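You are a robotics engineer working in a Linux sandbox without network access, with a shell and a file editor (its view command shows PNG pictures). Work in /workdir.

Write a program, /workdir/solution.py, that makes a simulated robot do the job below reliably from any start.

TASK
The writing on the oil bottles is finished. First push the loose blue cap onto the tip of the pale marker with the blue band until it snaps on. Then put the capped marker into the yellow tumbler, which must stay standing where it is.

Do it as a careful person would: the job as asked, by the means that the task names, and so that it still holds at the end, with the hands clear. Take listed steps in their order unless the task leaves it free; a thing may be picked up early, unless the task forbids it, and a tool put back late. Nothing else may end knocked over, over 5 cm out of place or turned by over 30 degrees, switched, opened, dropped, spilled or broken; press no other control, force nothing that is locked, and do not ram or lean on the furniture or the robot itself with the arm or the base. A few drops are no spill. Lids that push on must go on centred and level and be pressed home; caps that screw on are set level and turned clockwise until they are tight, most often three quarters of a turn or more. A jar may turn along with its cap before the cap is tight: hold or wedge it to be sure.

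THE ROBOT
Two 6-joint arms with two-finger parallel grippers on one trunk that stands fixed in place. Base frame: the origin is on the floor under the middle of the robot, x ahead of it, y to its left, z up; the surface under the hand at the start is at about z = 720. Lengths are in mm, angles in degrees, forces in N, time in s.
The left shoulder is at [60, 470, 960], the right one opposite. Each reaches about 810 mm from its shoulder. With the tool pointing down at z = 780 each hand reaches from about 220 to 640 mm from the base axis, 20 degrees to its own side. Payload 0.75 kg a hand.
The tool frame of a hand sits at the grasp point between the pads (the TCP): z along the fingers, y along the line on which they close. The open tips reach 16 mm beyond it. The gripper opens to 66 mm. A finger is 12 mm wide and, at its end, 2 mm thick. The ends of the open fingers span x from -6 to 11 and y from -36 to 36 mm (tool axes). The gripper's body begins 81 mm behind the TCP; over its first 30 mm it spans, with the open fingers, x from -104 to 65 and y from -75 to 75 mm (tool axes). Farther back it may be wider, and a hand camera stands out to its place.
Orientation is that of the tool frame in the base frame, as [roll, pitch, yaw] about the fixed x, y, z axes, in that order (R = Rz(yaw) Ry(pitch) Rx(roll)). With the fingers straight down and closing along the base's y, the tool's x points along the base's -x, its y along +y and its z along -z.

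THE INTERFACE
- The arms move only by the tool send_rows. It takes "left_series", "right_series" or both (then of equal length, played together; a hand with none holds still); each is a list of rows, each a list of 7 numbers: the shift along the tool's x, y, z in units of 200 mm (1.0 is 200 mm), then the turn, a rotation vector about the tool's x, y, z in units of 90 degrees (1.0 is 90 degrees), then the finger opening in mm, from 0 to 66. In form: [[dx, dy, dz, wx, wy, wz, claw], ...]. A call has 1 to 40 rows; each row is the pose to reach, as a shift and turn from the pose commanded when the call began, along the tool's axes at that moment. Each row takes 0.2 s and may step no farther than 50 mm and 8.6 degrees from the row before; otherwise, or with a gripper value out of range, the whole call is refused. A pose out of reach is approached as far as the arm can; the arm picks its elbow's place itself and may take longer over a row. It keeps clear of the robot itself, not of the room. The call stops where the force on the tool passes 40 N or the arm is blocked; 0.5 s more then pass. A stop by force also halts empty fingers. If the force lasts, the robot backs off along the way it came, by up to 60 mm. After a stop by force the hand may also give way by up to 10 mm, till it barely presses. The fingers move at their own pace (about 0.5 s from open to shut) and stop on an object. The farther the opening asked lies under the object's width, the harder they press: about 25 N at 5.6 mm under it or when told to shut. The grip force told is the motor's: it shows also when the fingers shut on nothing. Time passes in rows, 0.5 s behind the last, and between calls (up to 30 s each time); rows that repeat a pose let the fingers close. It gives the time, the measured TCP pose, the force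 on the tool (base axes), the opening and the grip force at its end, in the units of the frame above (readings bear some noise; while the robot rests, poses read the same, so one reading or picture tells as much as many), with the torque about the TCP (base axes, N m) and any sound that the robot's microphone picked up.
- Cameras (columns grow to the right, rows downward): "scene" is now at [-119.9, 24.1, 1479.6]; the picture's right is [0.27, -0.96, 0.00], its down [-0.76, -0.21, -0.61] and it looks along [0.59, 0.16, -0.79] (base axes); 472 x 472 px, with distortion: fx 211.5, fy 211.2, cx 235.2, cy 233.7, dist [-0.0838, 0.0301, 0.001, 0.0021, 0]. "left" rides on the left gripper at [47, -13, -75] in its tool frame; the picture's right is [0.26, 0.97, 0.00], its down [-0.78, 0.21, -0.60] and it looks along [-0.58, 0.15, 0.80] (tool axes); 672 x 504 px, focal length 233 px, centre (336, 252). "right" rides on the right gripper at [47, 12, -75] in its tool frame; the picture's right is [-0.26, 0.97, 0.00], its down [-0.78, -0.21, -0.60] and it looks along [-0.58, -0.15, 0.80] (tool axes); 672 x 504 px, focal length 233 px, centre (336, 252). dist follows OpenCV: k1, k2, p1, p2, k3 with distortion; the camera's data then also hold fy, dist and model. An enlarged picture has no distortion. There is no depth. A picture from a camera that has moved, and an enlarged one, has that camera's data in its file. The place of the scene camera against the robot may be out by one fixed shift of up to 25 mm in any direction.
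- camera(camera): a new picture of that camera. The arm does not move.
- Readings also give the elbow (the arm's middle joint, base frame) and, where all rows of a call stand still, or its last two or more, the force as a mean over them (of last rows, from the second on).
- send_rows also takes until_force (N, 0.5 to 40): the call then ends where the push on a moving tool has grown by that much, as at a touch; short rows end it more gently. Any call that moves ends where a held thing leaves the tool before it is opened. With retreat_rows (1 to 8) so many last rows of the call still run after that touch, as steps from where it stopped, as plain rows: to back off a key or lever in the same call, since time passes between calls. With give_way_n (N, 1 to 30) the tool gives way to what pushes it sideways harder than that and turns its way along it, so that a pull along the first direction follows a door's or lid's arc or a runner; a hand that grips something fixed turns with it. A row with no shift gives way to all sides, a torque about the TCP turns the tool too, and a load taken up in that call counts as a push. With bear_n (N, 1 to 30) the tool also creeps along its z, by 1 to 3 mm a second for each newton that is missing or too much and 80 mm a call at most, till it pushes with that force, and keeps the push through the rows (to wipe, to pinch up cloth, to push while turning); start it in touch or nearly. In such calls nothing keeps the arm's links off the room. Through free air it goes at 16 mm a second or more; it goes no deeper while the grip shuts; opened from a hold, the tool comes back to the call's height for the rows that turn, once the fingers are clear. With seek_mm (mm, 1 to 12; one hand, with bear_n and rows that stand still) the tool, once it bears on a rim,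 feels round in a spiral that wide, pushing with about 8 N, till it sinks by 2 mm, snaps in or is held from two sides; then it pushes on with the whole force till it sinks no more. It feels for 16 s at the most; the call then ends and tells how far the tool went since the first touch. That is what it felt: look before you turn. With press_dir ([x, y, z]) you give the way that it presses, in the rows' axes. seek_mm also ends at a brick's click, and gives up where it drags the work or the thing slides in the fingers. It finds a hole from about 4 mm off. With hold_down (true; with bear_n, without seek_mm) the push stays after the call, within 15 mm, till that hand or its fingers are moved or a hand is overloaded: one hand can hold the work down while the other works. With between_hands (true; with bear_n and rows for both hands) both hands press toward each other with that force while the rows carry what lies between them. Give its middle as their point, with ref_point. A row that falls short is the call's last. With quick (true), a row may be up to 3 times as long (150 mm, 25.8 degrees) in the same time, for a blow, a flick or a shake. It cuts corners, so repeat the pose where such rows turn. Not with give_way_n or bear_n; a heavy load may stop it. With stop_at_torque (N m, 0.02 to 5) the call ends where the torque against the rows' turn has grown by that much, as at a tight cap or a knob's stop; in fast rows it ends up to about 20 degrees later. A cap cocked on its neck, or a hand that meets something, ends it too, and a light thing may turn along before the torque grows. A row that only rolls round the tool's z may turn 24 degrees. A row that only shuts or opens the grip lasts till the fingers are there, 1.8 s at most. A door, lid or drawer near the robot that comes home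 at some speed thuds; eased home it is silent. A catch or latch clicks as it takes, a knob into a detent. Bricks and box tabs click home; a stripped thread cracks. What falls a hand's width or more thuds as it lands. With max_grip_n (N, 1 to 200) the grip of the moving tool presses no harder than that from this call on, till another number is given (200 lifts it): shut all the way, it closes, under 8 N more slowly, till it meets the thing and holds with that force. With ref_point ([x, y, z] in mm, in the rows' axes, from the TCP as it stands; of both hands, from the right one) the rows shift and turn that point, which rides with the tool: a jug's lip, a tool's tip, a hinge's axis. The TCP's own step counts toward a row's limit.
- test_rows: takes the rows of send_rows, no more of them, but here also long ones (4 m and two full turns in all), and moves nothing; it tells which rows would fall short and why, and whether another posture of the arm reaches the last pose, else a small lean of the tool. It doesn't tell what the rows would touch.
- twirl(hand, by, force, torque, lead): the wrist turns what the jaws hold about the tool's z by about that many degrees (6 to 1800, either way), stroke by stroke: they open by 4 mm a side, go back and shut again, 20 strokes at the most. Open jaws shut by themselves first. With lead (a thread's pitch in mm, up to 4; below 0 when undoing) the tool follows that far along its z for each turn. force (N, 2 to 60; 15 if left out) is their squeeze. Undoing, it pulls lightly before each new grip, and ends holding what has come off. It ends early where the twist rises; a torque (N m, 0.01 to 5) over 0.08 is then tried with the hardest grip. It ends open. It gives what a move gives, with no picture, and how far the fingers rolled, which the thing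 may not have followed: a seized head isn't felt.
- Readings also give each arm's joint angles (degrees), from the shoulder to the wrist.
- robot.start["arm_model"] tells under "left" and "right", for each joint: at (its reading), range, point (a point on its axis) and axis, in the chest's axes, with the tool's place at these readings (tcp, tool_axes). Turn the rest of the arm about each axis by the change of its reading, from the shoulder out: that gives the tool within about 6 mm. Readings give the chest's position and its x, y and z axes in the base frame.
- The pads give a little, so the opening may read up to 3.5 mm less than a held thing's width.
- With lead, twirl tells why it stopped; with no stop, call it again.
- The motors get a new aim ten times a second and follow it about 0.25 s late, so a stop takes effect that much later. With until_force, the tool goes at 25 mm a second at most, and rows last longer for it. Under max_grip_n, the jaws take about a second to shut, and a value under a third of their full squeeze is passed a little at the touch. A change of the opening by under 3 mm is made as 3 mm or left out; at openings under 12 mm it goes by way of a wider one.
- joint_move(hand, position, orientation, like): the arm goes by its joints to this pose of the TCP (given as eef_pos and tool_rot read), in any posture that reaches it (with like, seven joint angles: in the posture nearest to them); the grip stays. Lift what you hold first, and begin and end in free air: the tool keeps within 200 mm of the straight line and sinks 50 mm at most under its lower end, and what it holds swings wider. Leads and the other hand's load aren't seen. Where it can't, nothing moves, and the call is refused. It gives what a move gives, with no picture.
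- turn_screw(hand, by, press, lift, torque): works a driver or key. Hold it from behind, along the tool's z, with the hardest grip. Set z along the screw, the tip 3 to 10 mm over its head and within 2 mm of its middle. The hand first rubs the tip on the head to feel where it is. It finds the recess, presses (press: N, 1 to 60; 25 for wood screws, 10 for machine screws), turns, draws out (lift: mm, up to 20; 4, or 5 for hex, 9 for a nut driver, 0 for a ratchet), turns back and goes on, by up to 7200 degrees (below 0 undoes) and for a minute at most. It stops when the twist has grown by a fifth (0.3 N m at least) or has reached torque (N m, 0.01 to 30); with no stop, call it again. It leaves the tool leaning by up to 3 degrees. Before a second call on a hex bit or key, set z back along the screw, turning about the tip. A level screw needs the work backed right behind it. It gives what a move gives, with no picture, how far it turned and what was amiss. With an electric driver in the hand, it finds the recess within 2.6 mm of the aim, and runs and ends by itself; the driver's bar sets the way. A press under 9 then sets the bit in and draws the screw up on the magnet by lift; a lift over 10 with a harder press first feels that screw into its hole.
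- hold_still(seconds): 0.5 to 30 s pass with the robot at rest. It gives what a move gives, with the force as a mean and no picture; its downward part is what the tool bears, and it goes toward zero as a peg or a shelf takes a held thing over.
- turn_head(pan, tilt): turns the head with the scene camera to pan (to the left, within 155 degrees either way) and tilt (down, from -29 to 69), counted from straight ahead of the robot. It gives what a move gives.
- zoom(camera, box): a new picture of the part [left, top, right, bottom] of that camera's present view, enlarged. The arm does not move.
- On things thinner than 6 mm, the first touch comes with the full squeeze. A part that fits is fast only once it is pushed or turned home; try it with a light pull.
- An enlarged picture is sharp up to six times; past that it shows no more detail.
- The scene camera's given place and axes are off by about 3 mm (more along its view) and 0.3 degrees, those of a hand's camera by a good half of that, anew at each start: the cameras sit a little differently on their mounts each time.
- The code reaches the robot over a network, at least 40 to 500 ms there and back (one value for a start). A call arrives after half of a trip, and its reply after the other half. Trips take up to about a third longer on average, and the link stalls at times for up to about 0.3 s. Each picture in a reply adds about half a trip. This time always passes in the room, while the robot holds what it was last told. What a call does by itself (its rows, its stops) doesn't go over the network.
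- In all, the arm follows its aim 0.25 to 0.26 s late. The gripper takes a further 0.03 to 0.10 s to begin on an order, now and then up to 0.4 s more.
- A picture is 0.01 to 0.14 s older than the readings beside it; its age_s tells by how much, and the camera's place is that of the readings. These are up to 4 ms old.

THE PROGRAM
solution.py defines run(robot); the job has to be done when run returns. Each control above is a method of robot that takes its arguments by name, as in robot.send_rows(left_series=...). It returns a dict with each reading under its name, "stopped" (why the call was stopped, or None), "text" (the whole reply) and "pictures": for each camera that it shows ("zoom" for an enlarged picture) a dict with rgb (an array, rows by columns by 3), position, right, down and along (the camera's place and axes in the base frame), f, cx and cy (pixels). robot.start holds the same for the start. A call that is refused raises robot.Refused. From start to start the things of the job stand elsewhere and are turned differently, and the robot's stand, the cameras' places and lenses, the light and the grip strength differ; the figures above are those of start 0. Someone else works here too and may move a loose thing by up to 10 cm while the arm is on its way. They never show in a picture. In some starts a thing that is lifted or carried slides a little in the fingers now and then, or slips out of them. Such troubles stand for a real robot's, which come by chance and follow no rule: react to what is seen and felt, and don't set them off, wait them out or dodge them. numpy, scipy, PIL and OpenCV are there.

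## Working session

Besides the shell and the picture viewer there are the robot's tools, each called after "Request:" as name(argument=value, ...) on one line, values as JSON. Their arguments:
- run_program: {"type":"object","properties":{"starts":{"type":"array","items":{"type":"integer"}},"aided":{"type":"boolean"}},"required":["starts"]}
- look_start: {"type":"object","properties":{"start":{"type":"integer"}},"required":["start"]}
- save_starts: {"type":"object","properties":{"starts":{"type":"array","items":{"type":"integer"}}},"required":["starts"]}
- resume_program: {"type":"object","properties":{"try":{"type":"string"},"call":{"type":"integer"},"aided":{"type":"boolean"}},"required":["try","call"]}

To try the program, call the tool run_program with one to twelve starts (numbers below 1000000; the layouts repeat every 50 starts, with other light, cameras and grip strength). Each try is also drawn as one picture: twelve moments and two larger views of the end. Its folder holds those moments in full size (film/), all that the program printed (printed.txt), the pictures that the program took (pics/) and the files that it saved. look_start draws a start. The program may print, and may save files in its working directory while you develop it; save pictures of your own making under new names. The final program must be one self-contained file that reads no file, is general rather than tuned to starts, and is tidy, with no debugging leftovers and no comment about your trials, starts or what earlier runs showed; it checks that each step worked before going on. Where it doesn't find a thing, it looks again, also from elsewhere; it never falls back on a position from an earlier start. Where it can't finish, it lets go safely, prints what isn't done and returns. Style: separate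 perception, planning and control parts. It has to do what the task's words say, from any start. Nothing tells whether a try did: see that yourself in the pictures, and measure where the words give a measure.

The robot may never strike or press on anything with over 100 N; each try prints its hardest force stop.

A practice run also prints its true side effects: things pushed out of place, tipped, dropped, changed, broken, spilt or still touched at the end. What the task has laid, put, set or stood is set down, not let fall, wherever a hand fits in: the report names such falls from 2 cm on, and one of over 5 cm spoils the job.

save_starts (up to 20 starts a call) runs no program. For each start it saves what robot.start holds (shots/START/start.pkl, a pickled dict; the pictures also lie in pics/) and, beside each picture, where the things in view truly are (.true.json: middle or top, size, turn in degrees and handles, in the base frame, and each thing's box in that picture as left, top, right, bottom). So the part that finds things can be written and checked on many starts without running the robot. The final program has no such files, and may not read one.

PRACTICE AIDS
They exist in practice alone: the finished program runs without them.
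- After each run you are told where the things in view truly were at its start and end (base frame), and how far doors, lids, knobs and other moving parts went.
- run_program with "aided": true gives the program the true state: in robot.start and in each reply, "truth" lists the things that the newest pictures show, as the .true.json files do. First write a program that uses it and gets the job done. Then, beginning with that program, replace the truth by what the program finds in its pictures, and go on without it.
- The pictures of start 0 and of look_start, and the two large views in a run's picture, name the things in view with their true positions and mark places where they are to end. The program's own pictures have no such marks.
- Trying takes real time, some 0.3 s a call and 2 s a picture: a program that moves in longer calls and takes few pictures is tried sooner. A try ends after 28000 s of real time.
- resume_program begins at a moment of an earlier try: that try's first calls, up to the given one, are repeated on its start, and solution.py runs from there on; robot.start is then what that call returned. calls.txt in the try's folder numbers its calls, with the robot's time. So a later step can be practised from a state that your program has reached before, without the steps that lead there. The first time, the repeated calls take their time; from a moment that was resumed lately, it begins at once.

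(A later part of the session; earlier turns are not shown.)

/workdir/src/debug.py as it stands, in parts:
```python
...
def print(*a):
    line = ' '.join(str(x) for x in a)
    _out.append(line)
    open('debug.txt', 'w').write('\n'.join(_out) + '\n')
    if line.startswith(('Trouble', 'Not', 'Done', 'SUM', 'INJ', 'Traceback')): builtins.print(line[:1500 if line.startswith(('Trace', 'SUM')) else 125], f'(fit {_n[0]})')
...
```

```bash
cd /workdir && cat src/c_planning.py && cat tmp/probe.py && ls runs/026_start113 runs/026_start113/pics
```

```text
# ======================================================================================
# Planning
# ======================================================================================

def hand_spheres(opening):
    """Spheres (x, y, z, radius) in the tool frame that cover a hand; the first six are its fingertips."""
    finger = ((1.5, 1.5, 11, 5), (2, 3.5, 0, 8), (2, 6, -14, 11), (3, 9, -33, 17), (6, 12, -57, 25))
    return np.array([(x, side * (opening / 2 + y), z, r) for x, y, z, r in finger for side in (-1, 1)]
                    + [(x, y, -89, 21) for x in (-9, 9) for y in (-60, -30, 0, 30, 60)]
                    + [(46, y, -81, 17) for y in (-12, 12)]
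                    + [(-45, 0, -112, 26), (-85, 0, -114, 32), (0, 0, -125, 35), (0, 0, -165, 35)], float)


FINGERTIPS = 6


def placed(t, spheres):
    return np.c_[apply(t, spheres[:, :3]), spheres[:, 3]]


def gap(a, b):
    """The least distance between two sets of spheres."""
    if not len(a) or not len(b):
        return np.inf
    return float(np.min(np.linalg.norm(a[:, None, :3] - b[None, :, :3], axis=2) - a[:, None, 3] - b[None, :, 3]))


def sight_gap(eye, point, spheres):
    """How far the line of sight to a point passes from the spheres."""
    line = point - eye
    share = np.clip((spheres[:, :3] - eye) @ line / (line @ line), 0, 1)
    return float(np.min(np.linalg.norm(eye + share[:, None] * line - spheres[:, :3], axis=1) - spheres[:, 3]))


NO_SPHERES = np.zeros((0, 4))
PLATE_FRONT, PLATE_TOP = 190.0, 840.0       # the plate that the arms stand on
CLUTTER_FRONT, CLUTTER_TOP = 700.0, 960.0   # the far side of the table, where the bottles are


class Room:
    """What a hand has to keep clear of: the furniture, the tumbler and any further spheres."""

    def __init__(self, tumbler, others=NO_SPHERES):
        self.tumbler, self.others = tumbler, others

    def tumbler_gap(self, spheres):
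        """The distance from the tumbler's wall, on either side of it."""
        local = spheres[:, :3] - self.tumbler[:3, 3]
        points = np.c_[np.hypot(local[:, 0], local[:, 1]) - TUMBLER_FOOT, local[:, 2]]
        wall = np.array([TUMBLER_RIM - TUMBLER_FOOT, TUMBLER_HEIGHT])
        share = np.clip(points @ wall / (wall @ wall), 0, 1)
        return float(np.min(np.linalg.norm(points - share[:, None] * wall, axis=1) - spheres[:, 3]))

    def side_gap(self, spheres):
        """The distance from everything but the table's top."""
        x, _, z, r = spheres.T
        plate = np.maximum(x - PLATE_FRONT, z - PLATE_TOP) - r
        clutter = np.maximum(CLUTTER_FRONT - x, z - CLUTTER_TOP) - r
        return min(plate.min(), clutter.min(), self.tumbler_gap(spheres), gap(spheres, self.others))

    def gap(self, spheres):
        return min(self.side_gap(spheres), float(np.min(spheres[:, 2] - spheres[:, 3])) - TABLE_Z)


def shortfall(value, wanted):
    """A cost that is 0 from the wanted value on and 1 at zero."""
    return max(0.0, 1 - value / wanted) ** 2


def posture_cost(arm, q):
    """High near joint limits, and for a stretched arm, whose friction reads as a large force."""
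    slack = arm.slack(q)
    return np.inf if slack < 2 else 3 * shortfall(slack, 20) + 5 * shortfall(q[2] - 30, 35)


PAD = np.array([1.5, 0.0, 16.0])    # the middle of the fingertips' ends, in the tool frame
GRASP_OPENING, CLOSE_OPENING = 40.0, 30.0
TAKEN_STANDING = (CAP, CAPPED)      # these are taken from above for use, so they are stood up first if they lie
OVER_RIM = TUMBLER_HEIGHT + 18      # a lift that takes the marker's lower end well over the tumbler's rim


@dataclass
class Grasp:
    """A tool pose in the frame of a thing, and what speaks against it."""
    tool: np.ndarray
    cost: float


def grasp_at(point, approach, camera_side, depth):
    """The tool pose with the fingertips `depth` beyond a point between them."""
    tool = pose_along(point, approach, camera_side)
    return tool @ pose(position=depth * Z - PAD)


def lying_grasps(place, spots, leans, sides=(-1, 1)):
    """Grasps across a lying thing, with the camera toward its start (side -1) or its end (side 1).

    spots, leans: {place on the axis, or the hand's lean toward the thing's end: cost}.
    """
    axis = unit(place[:3, 2] * [1, 1, 0])
    for (s, spot_cost), (lean, lean_cost), roll, side in itertools.product(
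            spots.items(), leans.items(), (0, -8, 8), sides):
        approach = turn(axis, roll) @ turn(np.cross(Z, axis), lean) @ -Z
        point = on_axis(place, s)
        lowest = 4.5 * abs(np.sin(np.radians(lean))) + CLOSE_OPENING / 2 * abs(np.sin(np.radians(roll)))
        depth = (point[2] - TABLE_Z - 1.0 - lowest) / -approach[2]
        yield Grasp(inverse(place) @ grasp_at(point, approach, side * axis, depth),
                    spot_cost + lean_cost + 0.15 * abs(roll))


def top_grasps(shape, place, leans):
    """Grasps of a standing thing's upper end, with the pads beside the cap's clip."""
    point = on_axis(place, shape.middle) + ((shape.end - shape.start) / 2 - (3 if shape is CAP else 9)) * Z
    for direction, (lean, lean_cost) in itertools.product(range(0, 360, 10), leans.items()):
        side = heading(direction)
        closing = np.cross(Z, side)
        yield Grasp(inverse(place) @ grasp_at(point, turn(closing, lean) @ -Z, side, 15 - abs(lean) / 8),
                    lean_cost + 3 * (closing @ place[:3, 0]) ** 2)


def grasps_to_stand(place):
    """Grasps of the marker that leave room for the other hand, and keep this one off the table, once it stands."""
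    if is_upright(place):
        return [Grasp(spun(roll) @ grasp.tool, grasp.cost)
                for grasp in grasps_to_stand(lying(MARKER, np.zeros(2), 0)) for roll in range(0, 360, 15)]
    choices = ((64, {-8: 0, -3: 0.5, -14: 0.6}), (54, {-7: 0.2, 0: 0.4, -14: 0.9}), (44, {-2: 0.6}))
    return [grasp for spot, leans in choices for grasp in lying_grasps(place, {spot: 0}, leans, sides=[1])]


def grasps_to_use(shape, place):
    """The grasps with which a thing can play its next part."""
    if shape is CAPPED and is_upright(place):
        return top_grasps(shape, place, {20: 0, 30: 0.3, 10: 0.2, -25: 1})
    if shape is not CAP:
        return grasps_to_stand(place)
    if not is_upright(place):
        return lying_grasps(place, {13: 0}, {-43: 0, -33: 0.5})
    if place[2, 2] > 0:
        return []
    return top_grasps(shape, place, {a: (a / 25) ** 2 for a in (0, -15, 15, -30, 30)})


def grasps_to_move(shape, place):
    """The grasps that only serve to take a thing to a better place."""
    if is_upright(place) and shape not in TAKEN_STANDING:
        return grasps_to_stand(place)
    if is_upright(place):
        leans = (-45, 45) if place[2, 2] > 0 else (0, -20, 20, -40, 40)
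        return top_grasps(shape, place, {a: abs(a) / 45 for a in leans})
    spots = [CAP.middle] if shape is CAP else range(40, 121, 20)
    return lying_grasps(place, {s: abs(s - shape.middle) / 60 for s in spots},
                        {a: abs(a) / 45 for a in (-42, -20, 0, 20, 42)})


def backed_off(tool):
    """Where a hand is just before it takes a thing at a tool pose, or just after."""
    return shifted(tool @ along(-24), 8 * Z)


def table_cost(hand, room, tool, limit=np.inf):
    """What speaks against a hand going down to the table at a tool pose."""
    cost = 0.0
    for stage in (tool, backed_off(tool)):
        q = hand.posture_for(stage)
        cost += posture_cost(hand.arm, q) / 2
        if cost >= limit:
            return np.inf
        spheres = hand.spheres(q, GRASP_OPENING, load=False)
        clear = min(room.side_gap(spheres), room.gap(spheres[FINGERTIPS:]) + 10)
        cost += 6 * shortfall(clear, 35) if clear > 9 else np.inf
    return cost


def alike(grip, other):
    return angle_between(grip[:3, 2], other[:3, 2]) < 4 and np.linalg.norm(grip[:3, 3] - other[:3, 3]) < 7


def choose_grasp(hand, room, shape, place, grasps):
    """The best of some grasps for a hand, with its whole cost, or (None, inf); those tried before cost more."""
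    best, least = None, np.inf
    for grasp in sorted(grasps(shape, place), key=lambda g: g.cost):
        cost = grasp.cost + 0.7 * sum(s is shape and alike(grip, inverse(grasp.tool)) for s, grip in hand.tried)
        cost += table_cost(hand, room, place @ grasp.tool, least - cost)
        if cost < least:
            best, least = grasp, cost
    return best, least


def air_cost(hand, room, tool, least_gap, wanted_gap):
    """What speaks against a hand being at a tool pose in the air."""
    q = hand.posture_for(tool)
    cost = posture_cost(hand.arm, q)
    if np.isinf(cost):
        return cost
    clear = room.gap(hand.spheres(q))
    return cost + 4 * shortfall(clear, wanted_gap) if clear > least_gap else np.inf


def cheapest(options, lack):
    """The choice of the cheapest (cost, choice) option."""
    cost, choice = min(options, key=lambda option: option[0], default=(np.inf, None))
    if np.isinf(cost):
        raise NoWay(lack)
    return choice


def plan_lookout(hand, room, tool):
    """A tool pose well above a grasp, from which the hand's camera sees the place."""
    options = []
    for upright, distance in itertools.product((1, 0.5, 0), (170, 130, 210)):
        lookout = aligned(tool, (1 - upright) * tool[:3, 2] - upright * Z) @ along(-distance)
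        options.append((air_cost(hand, room, lookout, 25, 60) + 0.3 * (1 - upright) + abs(distance - 170) / 200,
                        lookout))
    return cheapest(options, f"the {hand.side} hand has no place to look from")


def plan_wait(hand, room, spots):
    """Where a hand waits out of the way: at its own side if empty, else low over the table."""
    if not hand.held:
        spot = hand.arm.shoulder * [1, 0.8, 1] + [250, 0, 50]
        return pose_along(spot, -Z, hand.arm.shoulder - spot)
    middle, outward = on_axis(hand.load, hand.held.middle), np.sign(hand.arm.shoulder[1]) * Y
    shifts = [np.r_[spot, TABLE_Z + height] + aside * outward - middle
              for spot, aside, height in itertools.product(spots, (0, 90, 180), (55, 130, 220))]
    return cheapest([(air_cost(hand, room, shifted(hand.pose, shift), 15, 60) + np.linalg.norm(shift * [1, 1, 3]) / 400,
                      shifted(hand.pose, shift)) for shift in shifts], f"the {hand.side} hand can't make way")


def plan_overlook(hand, spot):
    """A tool pose high over the table, from which a hand's camera looks down on a spot."""
    outward = np.r_[spot[:2] - hand.arm.shoulder[:2], 0]
    reach = np.clip(np.linalg.norm(outward) - 20, 250, 500)
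    return pose_along(np.r_[hand.arm.shoulder[:2], TABLE_Z + 250] + reach * unit(outward), -Z, -outward)


def clearing_lift(hand, room):
    """How far a hand has to go straight up to be out of the tumbler and clear of everything."""
    def clearance(lift):
        spheres = hand.spheres(hand.q) + [0, 0, lift, 0]
        local = spheres[:, :3] - room.tumbler[:3, 3]
        inside = (np.hypot(local[:, 0], local[:, 1]) < TUMBLER_RIM) & (local[:, 2] < OVER_RIM)
        return -np.inf if inside.any() else min(room.gap(spheres), 35)

    return max(range(0, 181, 20), key=clearance)


def rest_options(hand, room, spots, pitch):
    """Ways for a hand to put down what it holds, with one end of it raised by `pitch`: (cost, the thing's pose)."""
    shape, approach = hand.held, hand.grip[2, :3]       # the tool's z in the thing's frame
    upward = spun(180 - np.degrees(np.arctan2(approach[1], approach[0])))
    low_end = along(shape.start if pitch > 0 else shape.end)
    raised = low_end @ pose(turn(Y, pitch)) @ inverse(low_end)
    places = [lying(shape, spot, a) @ raised @ upward for spot in spots for a in range(0, 360, 30)]
    if shape in TAKEN_STANDING:
        places += [standing(shape, spot) @ spun(a) for spot in spots for a in range(0, 360, 20)]
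    for place in places:
        tool = place @ inverse(hand.grip)
        clear = room.side_gap(thing_spheres(shape, place))
        cost = table_cost(hand, room, tool) + 3 * shortfall(clear, 60) if clear > 20 else np.inf
        if np.isfinite(cost):
            way = step_between(hand.pose, tool)
            cost += 10 * (shape in TAKEN_STANDING and not is_upright(place))
            yield cost + np.linalg.norm(way[:3]) / 400 + np.linalg.norm(way[3:]) / 200, place


def plan_rest(hand, taker, room, spots):
    """Where a hand puts down what it holds, so that `taker` gets a good grasp of it: the thing's pose."""
    best, least = None, np.inf
    for pitch in (0, 20, -20, 40, -40):
        for cost, place in sorted(rest_options(hand, room, spots, pitch), key=lambda option: option[0]):
            if cost < least:
                cost += min(choose_grasp(taker, room, hand.held, place, grasps_to_use)[1], 30)
                if cost < least:
                    best, least = place, cost
        if best is not None:
            return best
    raise NoWay(f"there is no place to put the {hand.held.name} down")


def just_over_table(tool):
    """A tool pose for letting go, raised so that neither the thing nor the fingertips are pressed on the table."""
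    tips = placed(tool, hand_spheres(CLOSE_OPENING)[:2])
    return shifted(tool, max(1.0, TABLE_Z + 0.5 - np.min(tips[:, 2] - tips[:, 3])) * Z)


def on_rear_end(point, tilt, way, roll):
    """The pose of the marker with its rear end at a point, tilted from upright toward a heading."""
    return pose_along(point, -leaning(tilt, way), heading(roll)) @ along(-MARKER_LENGTH)


def plan_stow(hand, room):
    """How the capped marker is to stand in the tumbler, cap up: its pose."""
    options = []
    leans = [(0, 0)] + list(itertools.product((8, 14), range(0, 360, 30)))
    for (tilt, way), roll in itertools.product(leans, range(0, 360, 15)):
        rear = (TUMBLER_FLOOR + 6 + 0.15 * tilt) * Z - 0.75 * tilt * heading(way)
        place = on_rear_end(room.tumbler[:3, 3] + rear, tilt, way, roll)
        tool = place @ inverse(hand.grip)
        low, high = hand.posture_for(tool), hand.posture_for(shifted(tool, OVER_RIM * Z))
        cost = (posture_cost(hand.arm, low) + posture_cost(hand.arm, high)) / 2 + 0.2 * (tilt == 0)
        if np.isfinite(cost):
            clear = room.gap(hand.spheres(low, CLOSE_OPENING, load=False))
            if clear > 5:
                options.append((cost + 4 * shortfall(clear, 20) + np.abs(high - hand.q)[3:].sum() / 600, place))
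    return cheapest(options, "the hand can't stand the marker in the tumbler")


def plan_route(hand, room, goal):
    """Postures by which a hand gets to a tool pose by its joints, as clear of the room as can be."""
    end = hand.posture_for(goal)
    if hand.arm.slack(end) < 0:
        raise Trouble(f"the {hand.side} hand can't reach its goal")
    ends = [(hand.spheres(q), room.gap(hand.spheres(q))) for q in (hand.q, end)]

    def lack(q):
        """By how much a posture is too near to something; the ends of the way may be nearer than its middle."""
        spheres = hand.spheres(q)
        wanted = min([35] + [clear + 0.2 * np.abs(spheres - there).max() - 2 for there, clear in ends])
        return max(1 - room.gap(spheres) / wanted, 0) if wanted > 1 else 0

    options = []
    ways = ((0, 0), (50, 0), (100, 0), (60, 60), (150, 0), (120, 100), (200, 60))   # up, and back
    for first, last in sorted(itertools.product(ways, ways), key=lambda pair: sum(map(sum, pair))):
        vias = [hand.posture_for(shifted(tool, up * Z + back * unit((hand.arm.shoulder - tool[:3, 3]) * [1, 1, 0])))
                for tool, (up, back) in ((hand.pose, first), (goal, last)) if up]
        if all(hand.arm.slack(q) > 0 for q in vias):
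            route = [hand.q] + vias + [end]
            worst = max(lack(q) for a, b in zip(route, route[1:])
                        for q in np.linspace(a, b, int(np.abs(b - a).max() / 3) + 2))
            options.append((worst if worst < 0.6 else np.inf, route[1:]))
            if worst == 0:
                break
    return cheapest(options, f"there is no clear way for the {hand.side} hand")


def cap_on_axis(marker, cap, depth):
    """The cap's pose, in line with the marker, with its mouth `depth` past the nib's point."""
    return pose(aligned(cap, marker[:3, 2])[:3, :3], on_axis(marker, depth - CAP_LENGTH))


UNDER_FINGERTIPS = pose(position=PAD)       # the pose in the tool frame of a cap that is being pressed
STANDOFF = 60.0                             # how far over its seat a cap is brought first


def hiding_cost(eye, marker, spheres):
    """What speaks against a hand hiding the standing marker's ends from the scene camera."""
    return sum(weight * shortfall(max(sight_gap(eye, on_axis(marker, s), spheres), 0), 22)
               for s, weight in ((-10, 1), (15, 2), (BLUE_BAND, 0.7)))


def over_options(hand, grip, room, eye, marker):
    """Ways for a hand to seat a cap on the standing marker: (cost, tool pose)."""
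    for roll in range(0, 360, 20):
        tool = marker @ spun(roll) @ along(SEATED) @ inverse(grip)
        low, high = (hand.posture_for(shifted(tool, -s * marker[:3, 2])) for s in (0, STANDOFF))
        cost = (posture_cost(hand.arm, low) + posture_cost(hand.arm, high)) / 2
        if np.isfinite(cost):
            spheres = hand.spheres(low, CLOSE_OPENING, load=False)
            clear = room.gap(spheres)
            if clear > 10:
                yield (cost + 3 * shortfall(clear, 30) + shortfall(low[2] - 40, 50) + hiding_cost(eye, marker, spheres)
                       + np.abs(low - hand.q)[3:].sum() / 300), tool


def plan_over(hand, grip, room, eye, marker):
    return cheapest(over_options(hand, grip, room, eye, marker), f"the {hand.side} hand can't get over the marker")


def plan_stand(hand, presser, room, eye, spots):
    """Where and how the marker is to stand on its rear end, so that the other hand can cap it: its pose."""
    options = []
    for spot, (tilt, way), roll in itertools.product(spots, ((0, 0), (8, -90), (8, -45)), range(0, 360, 15)):
        marker = on_rear_end(np.r_[spot, TABLE_Z], tilt, way, roll)
        q = hand.posture_for(marker @ inverse(hand.grip))
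        cost = posture_cost(hand.arm, q) + tilt / 25
        if np.isfinite(cost):
            spheres = hand.spheres(q, load=False)
            aside = room.side_gap(np.vstack([spheres, thing_spheres(MARKER, marker)]))
            clear = min(room.gap(spheres), aside - 10)
            if clear > 10:
                options.append((cost + 3 * shortfall(clear, 35) + hiding_cost(eye, marker, spheres), (marker, spheres)))
    grips = [UNDER_FINGERTIPS] + ([presser.grip] if presser.held else [])
    best, least = None, np.inf
    for cost, (marker, spheres) in sorted(options, key=lambda option: option[0])[:80]:
        if cost < least:
            around = Room(room.tumbler, np.vstack([room.others, spheres]))
            cost += np.mean([min((c for c, _ in over_options(presser, grip, around, eye, marker)), default=np.inf)
                             for grip in grips])
            if cost < least:
                best, least = marker, cost
    return cheapest([(least, best)], "there is no place to stand the marker")

from PIL import Image
def run(robot):
    job = Job(robot)
    for h in job.hands: h.take_command()
    job.survey(); job.table.gauge(); job.spots = job.table.bare_spots()
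    job.park(job.right)
    h = job.left
    h.opening = 18.0
    n = 0
    for q in ([-50, 25, 92, -126, 70, 154], [-50, 25, 92, -90, 70, 154], [-50, 25, 92, -45, 70, 90], [-50, 20, 85, 0, 60, 0], [-50, 20, 85, 45, 70, 0], [-50, 25, 92, 90, 70, 0], [-50, 25, 92, 135, 70, 0], [-50, 25, 92, 135, 25, 0]):
        h.follow([np.array(q, float)])
        e, w, t = h.arm.frames(h.q)
        v = job.table.look(np.array([np.r_[w, 120], np.r_[t[:3, 3], 30], np.r_[(w + e) / 2, 30]]), 10)
        im = cv2.resize(v.rgb, None, fx=1.5, fy=1.5, interpolation=cv2.INTER_CUBIC)
        im = (255 * (im / 255) ** 0.6).astype(np.uint8)
        for s in h.spheres(h.q)[6:]:
            cv2.circle(im, tuple(int(c) for c in 1.5 * v.project(s[:3])), int(1.5 * s[3] * v.scale(s[:3])), (0, 200, 0), 1)
        for r in (50, 60, 70):
            cv2.circle(im, tuple(int(c) for c in 1.5 * v.project(w)), int(1.5 * r * v.scale(w)), (255, 0, 0), 1)
        Image.fromarray(im).save(f'probe_{n}.png'); n += 1
        print(h.q.round(), w.round())
runs/026_start113:
calls.txt
film
film.png
pics
printed.txt
probe_0.png
probe_1.png
probe_2.png
probe_3.png
probe_4.png
probe_5.png
probe_6.png
probe_7.png
solution.py

runs/026_start113/pics:
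000_left.json
000_left.png
000_right.json
000_right.png
000_scene.json
000_scene.png
003_zoom.json
003_zoom.png
004_zoom.json
004_zoom.png
005_zoom.json
005_zoom.png
006_zoom.json
006_zoom.png
007_zoom.json
007_zoom.png
008_zoom.json
008_zoom.png
009_zoom.json
009_zoom.png
010_zoom.json
010_zoom.png
016_zoom.json
016_zoom.png
019_zoom.json
019_zoom.png
021_zoom.json
021_zoom.png
024_zoom.json
024_zoom.png
026_zoom.json
026_zoom.png
029_zoom.json
029_zoom.png
031_zoom.json
031_zoom.png
034_zoom.json
034_zoom.png
```

```bash
cd /workdir && cat src/e_task.py
```

```text
# ======================================================================================
# The job
# ======================================================================================

class Job:
    """The steps of the job, each with its check, and the way back from a step that failed."""

    def __init__(self, robot):
        self.robot, self.table = robot, Table(robot)
        self.hands = self.left, self.right = Hand(robot, "left"), Hand(robot, "right")
        self.marker = MARKER    # the marker's present shape: bare, loosely capped or capped
        self.tumbler = pose()   # where the tumbler was last seen
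        self.spots = []         # places that are known to be on the table's free part
        self.presses = 0        # presses without a snap since the cap was slipped on
        self.stowed = False

    # ---- knowing where things are

    def missing(self):
        """The kinds of things, each with the shapes it may have, whose place isn't known."""
        held = [hand.held for hand in self.hands]
        if self.marker is not MARKER:
            kinds = [] if self.stowed else [(self.marker, MARKER)]
        else:
            kinds = [(MARKER,)] if CAP in held else [(MARKER, LOOSELY_CAPPED), (CAP,)]
        return [kind for kind in [(TUMBLER,)] + kinds if kind[0] not in held + list(self.table.places)]

    def lookers(self):
        """Cameras to look over the table with: as things stand, then with the hands out of the way, then from above."""
        yield self.table
        for hand in sorted(self.hands, key=lambda hand: bool(hand.held)):
            self.step_aside(hand)
            yield self.table
        for hand in self.hands:
            if hand.held:
                self.put_down(hand, hand)
                self.park(hand)
                yield self.table
        if self.marker is CAPPED and TUMBLER in self.table.places:
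            hand = self.nearer_to_tumbler()
            self.travel(hand, plan_overlook(hand, self.room().tumbler[:3, 3]))
            self.stowed = self.seen_in_tumbler(hand)
            yield hand
        for hand, (x, share) in itertools.product(self.hands, ((260, 0.1), (400, 0.45), (260, 0.7))):
            self.park(self.other(hand))
            self.travel(hand, plan_overlook(hand, np.array([x, share * hand.arm.shoulder[1]])))
            yield hand
        self.park(hand)

    def survey(self):
        """Find all that isn't in a hand. The marker is looked for anew, as its cap may have come off or on."""
        places = self.table.places
        for shape in list(places):
            if shape in MARKER_SHAPES or not self.table.confirm(shape) and shape is CAP:
                places.pop(shape, None)
        for looker in self.lookers():
            if self.missing():
                self.table.search(self.missing(), looker)
            self.marker = next((shape for shape in MARKER_SHAPES if shape in places), self.marker)
            if self.marker is not MARKER:
                places.pop(CAP, None)
            if not self.missing():
                return
        raise Trouble(f"the {self.missing()[0][0].name} is not to be seen")

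    def confirm(self, shape):
        """Make sure that a thing has not been moved; tells whether the scene camera could see it."""
        before = self.table.places[shape]
        seen = self.table.confirm(shape)
        if shape not in self.table.places or np.linalg.norm(step_between(before, self.table.places[shape])[:3]) > 18:
            raise Trouble(f"the {shape.name} is not where it was")
        return seen

    def sight(self, hand, shape, search, unsure=1.5, landmarks=()):
        """Set a hand's offsets right by a thing on the table, and by such others as its camera takes in."""
        offsets, places = hand.doubt(), self.table.places
        shapes = [shape] + [other for other in landmarks if other is not shape
                            and hand.camera.takes_in(hand.eye, thing_spheres(other, places[other]))]
        views = [hand.look(thing_spheres(s, places[s]), search, offsets) for s in shapes]
        chains = [(s, resting(s, places[s], unsure if s is shape else 2, 1.5)) for s in shapes]
        if not fit(views, chains, search=search).good(0, view=0):
            raise Unseen(f"the {hand.side} hand doesn't see the {shape.name}")
        hand.believe(offsets)
        places[shape] = chains[0][1].pose
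        if shape is CAP and cap_is_reversed(views[:1], places[CAP]):
            places[CAP] = places[CAP] @ END_FOR_END
            raise Trouble("the cap rests the other way round")

    def check_grip(self, hand):
        """See how the thing lies in a hand, and whether a cap that is nowhere else is on the marker."""
        shape = hand.held
        if not hand.has_something:
            raise Trouble(f"the {hand.side} hand doesn't hold the {shape.name}")
        view = hand.look(thing_spheres(shape, hand.load), 25)
        support, grip = find_grip(view, shape, hand.pose, hand.grip)
        if shape is LOOSELY_CAPPED or shape is MARKER and (CAP,) in self.missing():
            rival = MARKER if shape is LOOSELY_CAPPED else LOOSELY_CAPPED
            rival_support, rival_grip = find_grip(view, rival, hand.pose, grip)
            if rival_support > support + 15:
                self.marker, hand.held, hand.grip = rival, rival, rival_grip
                raise Trouble(f"the {shape.name} has become a {rival.name}")
        if not support:
            raise Unseen(f"the {shape.name} is not seen in the {hand.side} hand")
        hand.grip = grip
        self.check_cap_ends(hand, [view])

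    @staticmethod
    def check_cap_ends(hand, views):
        if hand.held is CAP and cap_is_reversed(views, hand.load):
            hand.grip, hand.ready = hand.grip @ END_FOR_END, False
            raise Trouble("the cap is held the other way round")

    def watch(self, hands, search, resting_shapes=()):
        """Fit hands, what they hold and things on the table to the pictures of their cameras and the scene's.

        Each thing has to be seen, and not plainly amiss in the picture of the hand that is nearest to it.
        """
        holders = [hand for hand in hands if hand.held]
        things = [(hand.held, hand.load) for hand in holders] + [(s, self.table.places[s]) for s in resting_shapes]
        spheres = np.vstack([thing_spheres(*thing) for thing in things])
        offsets = {hand: hand.doubt() for hand in hands}
        views = [self.table.look(spheres, search + 5)] + [h.look(spheres, search + 5, offsets[h]) for h in hands]
        grips = [gripped(hand.held, hand.grip, 1.5, 2) for hand in holders]
        chains = [(hand.held, Chain(ToolPose(hand.arm, hand.q, offsets[hand]), grip))
                  for hand, grip in zip(holders, grips)]
        chains += [(shape, resting(shape, self.table.places[shape], 2, 0)) for shape in resting_shapes]
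        quality = fit(views, chains, search=search)
        for number, (shape, _) in enumerate(chains):
            in_shade = number == 0 and resting_shapes
            if quality.bad(number, view=min(number + 1, len(hands))) or not (quality.good(number) or in_shade):
                raise Unseen(f"the {shape.name} is not seen where it should be")
        for hand in hands:
            hand.believe(offsets[hand])
        for hand, grip in zip(holders, grips):
            hand.grip = grip.pose
            self.check_cap_ends(hand, views)
        self.table.places.update((shape, chain.pose) for shape, chain in chains[len(holders):])

    def seen_in_tumbler(self, hand):
        tumbler = self.room().tumbler
        return bool(blue_in_tumbler(hand.look(thing_spheres(TUMBLER, tumbler), 10), tumbler) > 25)

    # ---- getting about

    def room(self, *aside, spheres=NO_SPHERES):
        """The room with the things on the table, but for those set aside, and with further spheres."""
        self.tumbler = self.table.places.get(TUMBLER, self.tumbler)
        things = [thing_spheres(shape, place) for shape, place in self.table.places.items()
                  if shape not in aside + (TUMBLER,)]
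        return Room(self.tumbler, np.vstack([spheres] + things))

    def other(self, hand):
        return self.right if hand is self.left else self.left

    def nearer_to_tumbler(self):
        return min(self.hands, key=lambda hand: np.linalg.norm(hand.arm.shoulder - self.room().tumbler[:3, 3]))

    def travel(self, hand, goal, *aside):
        other = self.other(hand)
        hand.follow(plan_route(hand, self.room(*aside, spheres=other.spheres(other.q)), goal))

    def park(self, hand, away_from=NO_SPHERES):
        if TUMBLER not in self.table.places:
            hand.rise(TABLE_Z + OVER_RIM + 30 - hand.pose[2, 3])
        goal = plan_wait(hand, self.room(spheres=away_from), self.spots)
        if np.linalg.norm(step_between(hand.pose, goal)[:3]) > 40:
            self.travel(hand, goal)

    def step_aside(self, hand):
        """Uncover the part of the table that a hand hides from the scene camera."""
        other = self.other(hand)
        here = thing_spheres(hand.held, hand.load) + [0, 0, 0, 60] if hand.held else NO_SPHERES
        try:
            self.park(hand, np.vstack([here, other.spheres(other.q)]))
        except NoWay:
            pass

    def make_way(self, hand, tools):
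        """Have the other hand step aside if it is near to some tool poses of this one."""
        other = self.other(hand)
        needed = np.vstack([hand.spheres(q) for q in [hand.q] + [hand.posture_for(tool) for tool in tools]])
        if gap(needed, other.spheres(other.q)) < (50 if other.held else 80):
            self.travel(other, plan_wait(other, self.room(spheres=needed), self.spots))

    # ---- taking and putting down

    def pick(self, hand, shape, grasp):
        side = self.table.places[shape][:3, 0]

        def tool():
            place = self.table.places[shape]
            return pose_along(place[:3, 3], place[:3, 2], side) @ grasp.tool

        hand.tried.append((shape, inverse(grasp.tool)))
        lookout = plan_lookout(hand, self.room(shape), tool())
        self.make_way(hand, [lookout, tool()])
        hand.opening = GRASP_OPENING
        self.travel(hand, lookout)
        self.confirm(TUMBLER)
        self.sight(hand, shape, 75, unsure=1.5 if self.confirm(shape) else 15, landmarks=list(self.table.places))
        self.travel(hand, backed_off(tool()), shape)
        self.sight(hand, shape, 15)
        hand.glide(tool() @ along(-5), tolerance=1.3)
        hand.opening = CLOSE_OPENING
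        hand.glide(tool(), pace=3, touching=True)
        lifted = shifted(backed_off(tool()), 12 * Z)
        hand.set_fingers(0)
        hand.held, hand.grip = shape, centred(inverse(hand.pose) @ self.table.places.pop(shape))
        hand.glide(lifted)
        self.check_grip(hand)

    def bring(self, hand, plan, lift):
        """Carry a thing to a height over the pose that plan() gives; plan anew if it slides in the fingers."""
        for _ in range(5):
            place, grip = plan(), hand.grip
            self.make_way(hand, [shifted(place, k * lift * Z) @ inverse(grip) for k in (0, 1)])
            self.travel(hand, shifted(place, lift * Z) @ inverse(grip))
            self.check_grip(hand)
            if np.abs(step_between(grip, hand.grip)[:5]).max() < 4.5:
                return place
        raise Trouble(f"the {hand.held.name} keeps sliding in the fingers")

    def put_down(self, hand, taker):
        """Put a thing on the table where `taker` gets a good grasp of it; if it isn't seen, by its last known grip."""
        def plan():
            return plan_rest(hand, taker, self.room(), self.spots)

        try:
            place = self.bring(hand, plan, 30)
            self.watch([hand], 15)
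        except Unseen:
            place = plan()
            self.travel(hand, shifted(place, 30 * Z) @ inverse(hand.grip))
        tool = just_over_table(place @ inverse(hand.grip))
        hand.glide(shifted(tool, 7 * Z), tolerance=1.5)
        hand.glide(tool, pace=5, touching=True)
        self.table.places[hand.held] = place
        hand.let_go(GRASP_OPENING)
        hand.glide(shifted(hand.pose @ along(-40), 25 * Z))

    def fetch(self, hand, shape):
        """Take a thing so that it can be used; if it lies badly for that, move it to a better place first."""
        for moves in itertools.count():
            if hand.held is shape and hand.ready:
                return
            for holder in self.hands:
                if holder.held is shape or holder.held and holder is hand:
                    self.put_down(holder, hand if holder.held is shape else holder)
            place, room = self.table.places[shape], self.room(shape)
            grasp, cost = choose_grasp(hand, room, shape, place, grasps_to_use)
            options = [(cost, grasp, hand, shape not in TAKEN_STANDING or is_upright(place))]
            if cost > 4 + 2 * moves:
                for mover in self.hands:
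                    grasp, cost = choose_grasp(mover, room, shape, place, grasps_to_move)
                    options.append((cost + 3 * bool(mover.held), grasp, mover, False))
            cost, grasp, taker, ready = min(options, key=lambda option: option[0])
            if grasp is None or moves > 3:
                raise Trouble(f"the {hand.side} hand can't take the {shape.name}")
            if taker.held:
                self.put_down(taker, taker)
            self.pick(taker, shape, grasp)
            taker.ready = ready

    # ---- capping

    def stand_marker(self):
        left, right = self.hands
        marker = self.bring(left, lambda: plan_stand(left, right, self.room(), self.table.eye[:3, 3], self.spots), 22)
        self.watch([left], 20)
        left.glide(shifted(marker, 6 * Z) @ inverse(left.grip), pace=8, tolerance=1.5)
        left.glide(shifted(marker, -4.5 * Z) @ inverse(left.grip), pace=4, touching=True)

    def go_over_marker(self, grip, height):
        """Bring the right hand to where a cap at `grip` would be that high over its seat."""
        left, right = self.hands
        room = self.room(spheres=left.spheres(left.q, load=False))
        tool = plan_over(right, grip, room, self.table.eye[:3, 3], left.load)
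        self.travel(right, shifted(tool, -height * left.load[:3, 2]))

    def in_line(self, grip, depth):
        """The right hand's pose with a cap at `grip` on the marker's axis, its mouth `depth` past the nib's point."""
        return cap_on_axis(self.left.load, self.right.pose @ grip, depth) @ inverse(grip)

    def slip_cap_on(self):
        left, right = self.hands
        self.go_over_marker(right.grip, STANDOFF)
        self.check_grip(right)
        self.watch(self.hands, 20)
        right.glide(self.in_line(right.grip, -10), pace=8, tolerance=1.0)
        self.watch(self.hands, 6)
        right.glide(self.in_line(right.grip, -3), pace=5, tolerance=1.0)
        right.heard, self.presses = "", 0
        right.glide(self.in_line(right.grip, COLLAR - 3), pace=4, touching=True)
        left.grip = inverse(left.pose) @ pose(aligned(right.load, left.load[:3, 2])[:3, :3], left.load[:3, 3])
        right.let_go(CLOSE_OPENING)
        self.marker = left.held = LOOSELY_CAPPED
        right.glide(right.pose @ along(-35))

    def press_cap(self):
        right = self.right
        right.opening = 0
        right.glide(self.in_line(UNDER_FINGERTIPS, COLLAR - 12), pace=5)
        right.glide(self.in_line(UNDER_FINGERTIPS, COLLAR - 5), pace=5, tolerance=0.8)
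        right.glide(self.in_line(UNDER_FINGERTIPS, COLLAR), pace=3, touching=True)
        self.presses += 1
        right.press(lambda: "snap" in right.heard)
        right.glide(self.in_line(UNDER_FINGERTIPS, COLLAR - 30))
        if "snap" not in right.heard:
            raise Trouble("the cap did not snap on")

    def try_cap(self):
        """Take the cap again and pull lightly; a loose cap stays in the right hand."""
        left, right = self.hands
        right.set_fingers(CLOSE_OPENING)
        right.glide(self.in_line(UNDER_FINGERTIPS, COLLAR - 5), pace=5, tolerance=1.5)
        right.glide(self.in_line(UNDER_FINGERTIPS, COLLAR + 18), pace=5, tolerance=1.5)
        right.set_fingers(0)
        before = inverse(left.pose) @ right.pose
        grip = centred(inverse(right.pose) @ left.load @ along(SEATED))
        right.glide(right.pose @ along(-12), pace=4, touching=True)
        if step_between(before, inverse(left.pose) @ right.pose)[2] < -6:
            self.marker, left.held, right.held, right.grip, right.ready = MARKER, MARKER, CAP, grip, True
            right.glide(right.pose @ along(-35))
            raise Trouble("the cap was still loose")
        right.set_fingers(CLOSE_OPENING)
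        right.glide(right.pose @ along(-35))

    def fasten_cap(self):
        """Press the cap till it is heard to snap; if two presses were silent, try whether it holds."""
        left, right = self.hands
        way = step_between(right.pose, self.in_line(UNDER_FINGERTIPS, COLLAR - 25))
        if np.abs(way / [1, 1, 4, 1, 1, 1]).max() > 8:
            self.go_over_marker(UNDER_FINGERTIPS, 25)
        self.watch(self.hands, 8 + 12 * bool(self.presses))
        if self.presses < 2:
            self.press_cap()
        else:
            self.try_cap()
        self.marker, left.held, left.ready = CAPPED, CAPPED, False
        right.opening = GRASP_OPENING
        self.park(right)
        left.rise(25)

    # ---- stowing

    def stow(self, hand):
        self.confirm(TUMBLER)
        place = self.bring(hand, lambda: plan_stow(hand, self.room()), OVER_RIM)
        planned_for = self.table.places[TUMBLER][:3, 3]

        def tool(lift):
            return shifted(place, self.table.places[TUMBLER][:3, 3] - planned_for + lift * Z) @ inverse(hand.grip)

        self.watch([hand], 20, [TUMBLER])
        hand.glide(tool(OVER_RIM - 8))
        hand.glide(tool(60), pace=10)
        self.watch([hand], 5, [TUMBLER])
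        hand.glide(tool(0), pace=8, touching=True)
        hand.let_go(CLOSE_OPENING)
        hand.glide(shifted(hand.pose @ along(-45), 25 * Z), pace=8)
        self.stowed = self.seen_in_tumbler(hand)
        if not self.stowed:
            raise Trouble("the marker is not seen in the tumbler")

    # ---- the whole

    def go_on(self):
        """Do what is left of the job, from whatever state it is in."""
        left, right = self.hands
        for hand in self.hands:
            hand.take_command()
        self.survey()
        if not self.spots:
            self.table.gauge()
            self.spots = self.table.bare_spots()
        if self.marker is MARKER:
            for hand, shape in 2 * [(right, CAP), (left, MARKER)]:
                self.fetch(hand, shape)
            if not right.ready:
                raise Trouble("the cap had to be put down again")
            self.stand_marker()
            self.slip_cap_on()
        elif self.marker is LOOSELY_CAPPED:
            self.fetch(left, LOOSELY_CAPPED)
            self.stand_marker()
        if self.marker is LOOSELY_CAPPED:
            self.fasten_cap()
        if not self.stowed:
            hand = self.nearer_to_tumbler()
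            self.fetch(hand, CAPPED)
            self.stow(hand)
        for hand in self.hands:
            self.park(hand)
        self.confirm(TUMBLER)

    def lift_clear(self, hand):
        """Open a hand that has nothing to hold, and lift it clear."""
        other = self.other(hand)
        hand.hold_still()
        if hand.opening == 0 and not (hand.held and hand.has_something):
            hand.let_go(float(np.clip(hand.width + 12, CLOSE_OPENING, 66)))
        hand.rise(clearing_lift(hand, self.room(spheres=other.spheres(other.q))))
        hand.take_command()

    def back_off(self, regrasp):
        """Get the hands clear after a failed step, and see what they still hold; some shapes are to be taken anew."""
        left, right = self.hands
        if left.held is LOOSELY_CAPPED and self.presses and "snap" in right.heard:
            self.marker, left.held, left.ready = CAPPED, CAPPED, False
        for hand in (right, left):
            self.lift_clear(hand)
            hand.ready &= hand.held not in regrasp
        for hand in self.hands:
            if hand.held and hand.ready:
                self.check_grip(hand)

    def give_up(self):
        """Put down what is held, get the hands clear and tell what isn't done."""
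        busy = [self.right, self.left]
        for hand in 3 * busy:
            try:
                if hand in busy:
                    self.lift_clear(hand)
                    if hand.held:
                        self.put_down(hand, hand)
                    self.park(hand)
                    busy.remove(hand)
            except (Trouble, self.robot.Refused) as trouble:
                print(f"Trouble: {trouble}")
        for hand in busy:
            print(f"Not done: the {hand.side} hand is not free and clear.")
        if self.marker is not CAPPED:
            print("Not done: the cap is not snapped onto the marker.")
        print("Not done: the marker is not in the tumbler." if not self.stowed
              else "Not sure: the marker is in the tumbler, but the last check failed.")


ATTEMPTS, REPEATS = 30, 7


def run(robot):
    job, last, repeats = Job(robot), None, 0
    for _ in range(ATTEMPTS):
        try:
            if last:
                anew = repeats % 2 == 1 or isinstance(last, NoWay)
                job.back_off(regrasp=[job.marker] * anew + [CAP] * (repeats % 3 == 2))
            job.go_on()
            return print("Done: the capped marker stands in the tumbler.")
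        except (Trouble, robot.Refused) as trouble:
            print(f"Trouble: {trouble}")
            last, repeats = trouble, repeats + 1 if str(trouble) == str(last) else 0
            if repeats == REPEATS:
                break
    job.give_up()
```

```bash
cd /workdir && cat src/a_geometry.py && cat runs/026_start113/printed.txt && cat tmp/gap.py && cat runs/026_start113/calls.txt | tail -30
```

```text
"""Cap the marker, then stand it in the yellow tumbler.

The left hand stands the marker on its rear end; the right hand slips the cap over the nib and presses
it home with its fingertips. The standing marker is then taken from above and lowered into the tumbler.

Lengths are in mm, angles in degrees, forces in N. A pose is a 4 x 4 matrix. The things are bodies
of revolution; the z axis of a thing's pose is its axis.
"""
import itertools
from dataclasses import dataclass

import cv2
import numpy as np
from scipy import ndimage
from scipy.spatial.transform import Rotation

# ======================================================================================
# Geometry and the shapes of the things
# ======================================================================================

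X, Y, Z = np.eye(3)
TABLE_Z = 720.0


def unit(v):
    return np.asarray(v, float) / np.linalg.norm(v)


def turn(axis, degrees):
    return Rotation.from_rotvec(unit(axis) * degrees, degrees=True).as_matrix()


def angle_between(a, b):
    return float(np.degrees(np.arccos(np.clip(unit(a) @ unit(b), -1, 1))))


def pose(rotation=np.eye(3), position=(0, 0, 0)):
    result = np.eye(4)
    result[:3, :3], result[:3, 3] = rotation, position
    return result


def pose_along(position, axis, side=None):
    """The pose with its z along `axis` and its x as near to `side` as can be."""
    z = unit(axis)
    side = np.eye(3)[np.argmin(np.abs(z))] if side is None else side
    y = unit(np.cross(z, side))
    return pose(np.column_stack([np.cross(y, z), y, z]), position)


def inverse(t):
    return pose(t[:3, :3].T, -t[:3, :3].T @ t[:3, 3])


def apply(t, points):
    return np.asarray(points, float) @ t[:3, :3].T + t[:3, 3]


def shifted(t, shift):
    return pose(t[:3, :3], t[:3, 3] + shift)


def twist(step):
    """The pose for a shift and a rotation vector, six numbers."""
    return pose(Rotation.from_rotvec(step[3:], degrees=True).as_matrix(), step[:3])


def step_between(a, b):
    """Shift and rotation vector from pose a to pose b, in the axes of a."""
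    d = inverse(a) @ b
    return np.r_[d[:3, 3], Rotation.from_matrix(d[:3, :3]).as_rotvec(degrees=True)]


def on_axis(t, along):
    return t[:3, 3] + along * t[:3, 2]


def heading(degrees):
    return turn(Z, degrees) @ X


def leaning(tilt, way):
    """The upward direction, tilted toward a heading."""
    return turn(np.cross(Z, heading(way)), tilt) @ Z


def aligned(t, axis):
    """The pose t, turned the shortest way so that its z lies along `axis`."""
    return pose(turn(np.cross(t[:3, 2], axis) + 1e-9, angle_between(t[:3, 2], axis)) @ t[:3, :3], t[:3, 3])


def along(distance):
    return pose(position=distance * Z)


def spun(degrees):
    return pose(turn(Z, degrees))


@dataclass(frozen=True)
class Part:
    """A convex part of one colour: rings (place on the axis, radius), set off along x by `offset`."""
    colour: str
    rings: tuple
    offset: float = 0.0


@dataclass(frozen=True)
class Shape:
    name: str
    parts: tuple
    start: float
    end: float
    radius: float

    @property
    def middle(self):
        return (self.start + self.end) / 2

    @property
    def has_clip(self):
        return any(part.offset for part in self.parts)


def band(colour, start, end, radius=8.9):
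    return Part(colour, ((start, radius), (end, radius)))


def cap_parts(top):
    return (Part("blue", ((top, 8.4), (top + 1.2, 8.9), (top + CAP_LENGTH, 9.5))),
            Part("blue", ((top + 2, 2.2), (top + 27, 2.2)), offset=9.9))


# The marker's axis runs from its nib to its rear end, the cap's from its top to its mouth.
MARKER_LENGTH, COLLAR, CAP_LENGTH = 130.0, 25.7, 36.0
SEATED = COLLAR - CAP_LENGTH        # where the top of a seated cap lies on the marker's axis
TIP = (Part("blue", ((0, 0.7), (3, 2), (6.8, 2))), Part("dark", ((6.8, 3.1), (14, 3.8))),
       Part("dark", ((14, 3.8), (18.7, 6.45), (COLLAR, 6.45))))
BARREL = (band("pale", COLLAR, 31.0, 6.95), band("pale", 31.0, 103.3), band("green", 103.3, 106.3),
          band("pale", 106.3, 108.2), band("blue", 108.2, 114.2), band("pale", 114.2, 116.0),
          band("blue", 116.0, 117.4), band("pale", 117.4, MARKER_LENGTH))
BLUE_BAND = 111.2
MARKER = Shape("marker", TIP + BARREL, 0, MARKER_LENGTH, 9.0)
CAP = Shape("cap", cap_parts(0), 0, CAP_LENGTH, 9.5)
LOOSELY_CAPPED = Shape("loosely capped marker", cap_parts(SEATED - 1) + BARREL, SEATED - 1, MARKER_LENGTH, 9.3)
CAPPED = Shape("capped marker", cap_parts(SEATED) + BARREL, SEATED, MARKER_LENGTH, 9.3)
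MARKER_SHAPES = (MARKER, LOOSELY_CAPPED, CAPPED)
TUMBLER_HEIGHT, TUMBLER_FLOOR, TUMBLER_FOOT, TUMBLER_RIM = 141.0, 4.0, 30.3, 46.0
TUMBLER = Shape("tumbler", (Part("yellow", ((0, TUMBLER_FOOT), (TUMBLER_HEIGHT, TUMBLER_RIM))),),
                0, TUMBLER_HEIGHT, TUMBLER_RIM)


def lying(shape, middle, direction):
    """The pose of a thing that lies on the table."""
    axis = heading(direction)
    return pose_along(np.r_[middle[:2], TABLE_Z + shape.radius] - shape.middle * axis, axis, Z)


def standing(shape, spot):
    """The pose of the tumbler on its foot, of the cap on its mouth or of the marker on its rear end."""
    if shape is TUMBLER:
        return pose(position=np.r_[spot[:2], TABLE_Z])
    return pose_along(np.r_[spot[:2], TABLE_Z + shape.end], -Z)


def is_upright(place):
    return abs(place[2, 2]) > 0.7


def thing_spheres(shape, place):
    """Spheres (x, y, z, radius) that cover a thing."""
    places = np.linspace(shape.start + 6, shape.end - 6, int((shape.end - shape.start) / 15) + 1)
    return np.array([np.r_[on_axis(place, s), shape.radius] for s in places])


class Kinematics:
    """An arm with a turning base, two pitch joints and a spherical wrist, elbow up."""

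    def __init__(self, model, chest):
        points = np.array(model["point"], float)
        self.shoulder = points[1] + chest
        self.upper, self.fore, self.hand = (np.linalg.norm(a - b) for a, b in (
            (points[3], points[1]), (points[5], points[3]), (np.array(model["tcp"]), points[5])))
        upper = points[3] - points[1]
        self.crook = np.degrees(np.arctan2(np.hypot(*upper[:2]), upper[2])) - model["at"][1]
        self.limits = np.array(model["range"], float)[[0, 1, 3, 4, 5, 6]]
        self.limits[4, 0] = 0       # the wrist stays bent one way, clear of its singular posture

    def frames(self, q):
        """Elbow, wrist and tool pose for joint angles."""
        base = turn(Z, q[0])
        elbow = self.shoulder + self.upper * base @ turn(Y, q[1] + self.crook) @ Z
        forearm = base @ turn(Y, q[1] + q[2])
        wrist = elbow + self.fore * forearm @ Z
        tool = forearm @ Rotation.from_euler("ZYZ", q[3:], degrees=True).as_matrix()
        return elbow, wrist, pose(tool, wrist + self.hand * tool @ Z)

    def true_pose(self, q, offsets):
        """The tool pose for joint readings that are out by six angles and a shift."""
        return shifted(self.frames(q + offsets[:6])[2], offsets[6:])

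    def solve(self, tool):
        """Joint angles for a tool pose, or None out of reach."""
        to_wrist = on_axis(tool, -self.hand) - self.shoulder
        distance = np.linalg.norm(to_wrist)
        if not 60 < distance < self.upper + self.fore:
            return None
        rise = np.arctan2(np.hypot(*to_wrist[:2]), to_wrist[2])
        spread = self.upper ** 2 - self.fore ** 2
        upper = np.degrees(rise - np.arccos((distance ** 2 + spread) / (2 * distance * self.upper)))
        fore = np.degrees(rise + np.arccos((distance ** 2 - spread) / (2 * distance * self.fore)))
        base = np.degrees(np.arctan2(to_wrist[1], to_wrist[0]))
        w = (turn(Z, base) @ turn(Y, fore)).T @ tool[:3, :3]
        wrist = np.degrees([np.arctan2(w[1, 2], w[0, 2]), np.arccos(np.clip(w[2, 2], -1, 1)),
                            np.arctan2(w[2, 1], -w[2, 0])])
        return np.r_[base, upper - self.crook, fore - upper + self.crook, wrist]

    def slack(self, q):
        """How far, in degrees, a posture is from joint limits, full stretch and a straight wrist."""
        if q is None:
            return -90.0
        return float(min(np.min(q - self.limits[:, 0]), np.min(self.limits[:, 1] - q),
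                         q[2] - self.crook - 8, q[4] - 10))


class Trouble(Exception):
    """A step did not work out."""


class NoWay(Trouble):
    """No plan was found for a step, as things lie and are held."""


class Unseen(Trouble):
    """The pictures don't show a thing where it is thought to be."""
[ -50.   25.   92. -126.   70.  154.] [ 347.  127. 1069.]
[-50.  25.  92. -89.  70. 154.] [ 349.  127. 1073.]
[-50.  25.  92. -45.  70.  90.] [ 348.  127. 1070.]
[-50.  20.  85.  -0.  60.   0.] [ 347.  128. 1146.]
[-50.  20.  85.  45.  70.  -0.] [ 349.  126. 1145.]
[-50.  25.  92.  90.  70.  -0.] [ 348.  127. 1071.]
[-50.  25.  92. 135.  70.   0.] [ 348.  127. 1071.]
[-50.  25.  92. 136.  25.  -1.] [ 349.  127. 1069.]
import sys,glob,json,pickle,numpy as np
sys.path.insert(0,'/workdir')
from solution import *
np.set_printoptions(precision=1,suppress=True,linewidth=200)
class R: start=pickle.load(open('/workdir/runs/021_start55/start.pkl','rb'))
h=Hand(R,'left')
room=Room(standing(TUMBLER,np.array([432.,119])))
for n in (153,162,176,196,218):
    p=json.load(open(f'/workdir/runs/025_start35/pics/{n}_zoom.json'))
    T=camera_pose(p)@inverse(h.start_mount)
    q=h.arm.solve(T);s=h.spheres(q,18)
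    g=[room.tumbler_gap(x[None]) for x in s];k=int(np.argmin(g))
    print(n,'tcp',T[:3,3],'x',T[:3,0]*57.3,'z',T[:3,2]*57.3,'q',q,'gap',round(g[k],1),k,s[k],'tumbler rim in tool',apply(inverse(T),[432,119,861]))
1 1.0 s joint_move
2 1.8 s joint_move
3 1.8 s zoom
4 2.0 s zoom
5 2.1 s zoom
6 3.0 s zoom
7 3.4 s zoom
8 3.5 s zoom
9 3.6 s zoom
10 3.9 s zoom
11 7.7 s send_rows
12 13.9 s send_rows
13 16.3 s send_rows
14 16.4 s zoom
15 19.0 s send_rows
16 19.1 s zoom
17 22.8 s send_rows
18 22.9 s zoom
19 27.4 s send_rows
20 27.4 s zoom
21 30.6 s send_rows
22 30.6 s zoom
23 33.7 s send_rows
24 33.8 s zoom
25 36.9 s send_rows
26 37.0 s zoom
27 40.1 s send_rows
28 40.2 s zoom
```

```bash
cd /workdir && python -c "
from PIL import Image
ims=[Image.open(f'runs/026_start113/probe_{i}.png') for i in range(8)]
print([i.size for i in ims])
W=480
sheet=Image.new('RGB',(4*W,2*W))
for k,i in enumerate(ims):
    i=i.copy(); i.thumbnail((W,W)); sheet.paste(i,((k%4)*W,(k//4)*W))
sheet.save('tmp/a.png')"; cat runs/026_start113/pics/016_zoom.json
```

```text
[(708, 708), (708, 708), (708, 708), (708, 708), (708, 708), (708, 708), (708, 708), (708, 708)]
{"position": [-124.6, 6.2, 1471.2], "right": [0.0751, -0.9972, 0.0], "down": [-0.8428, -0.0635, -0.5345], "along": [0.533, 0.0401, -0.8451], "f": 615.8, "cx": 303.2, "cy": 446.1, "age_s": 0.05}
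```

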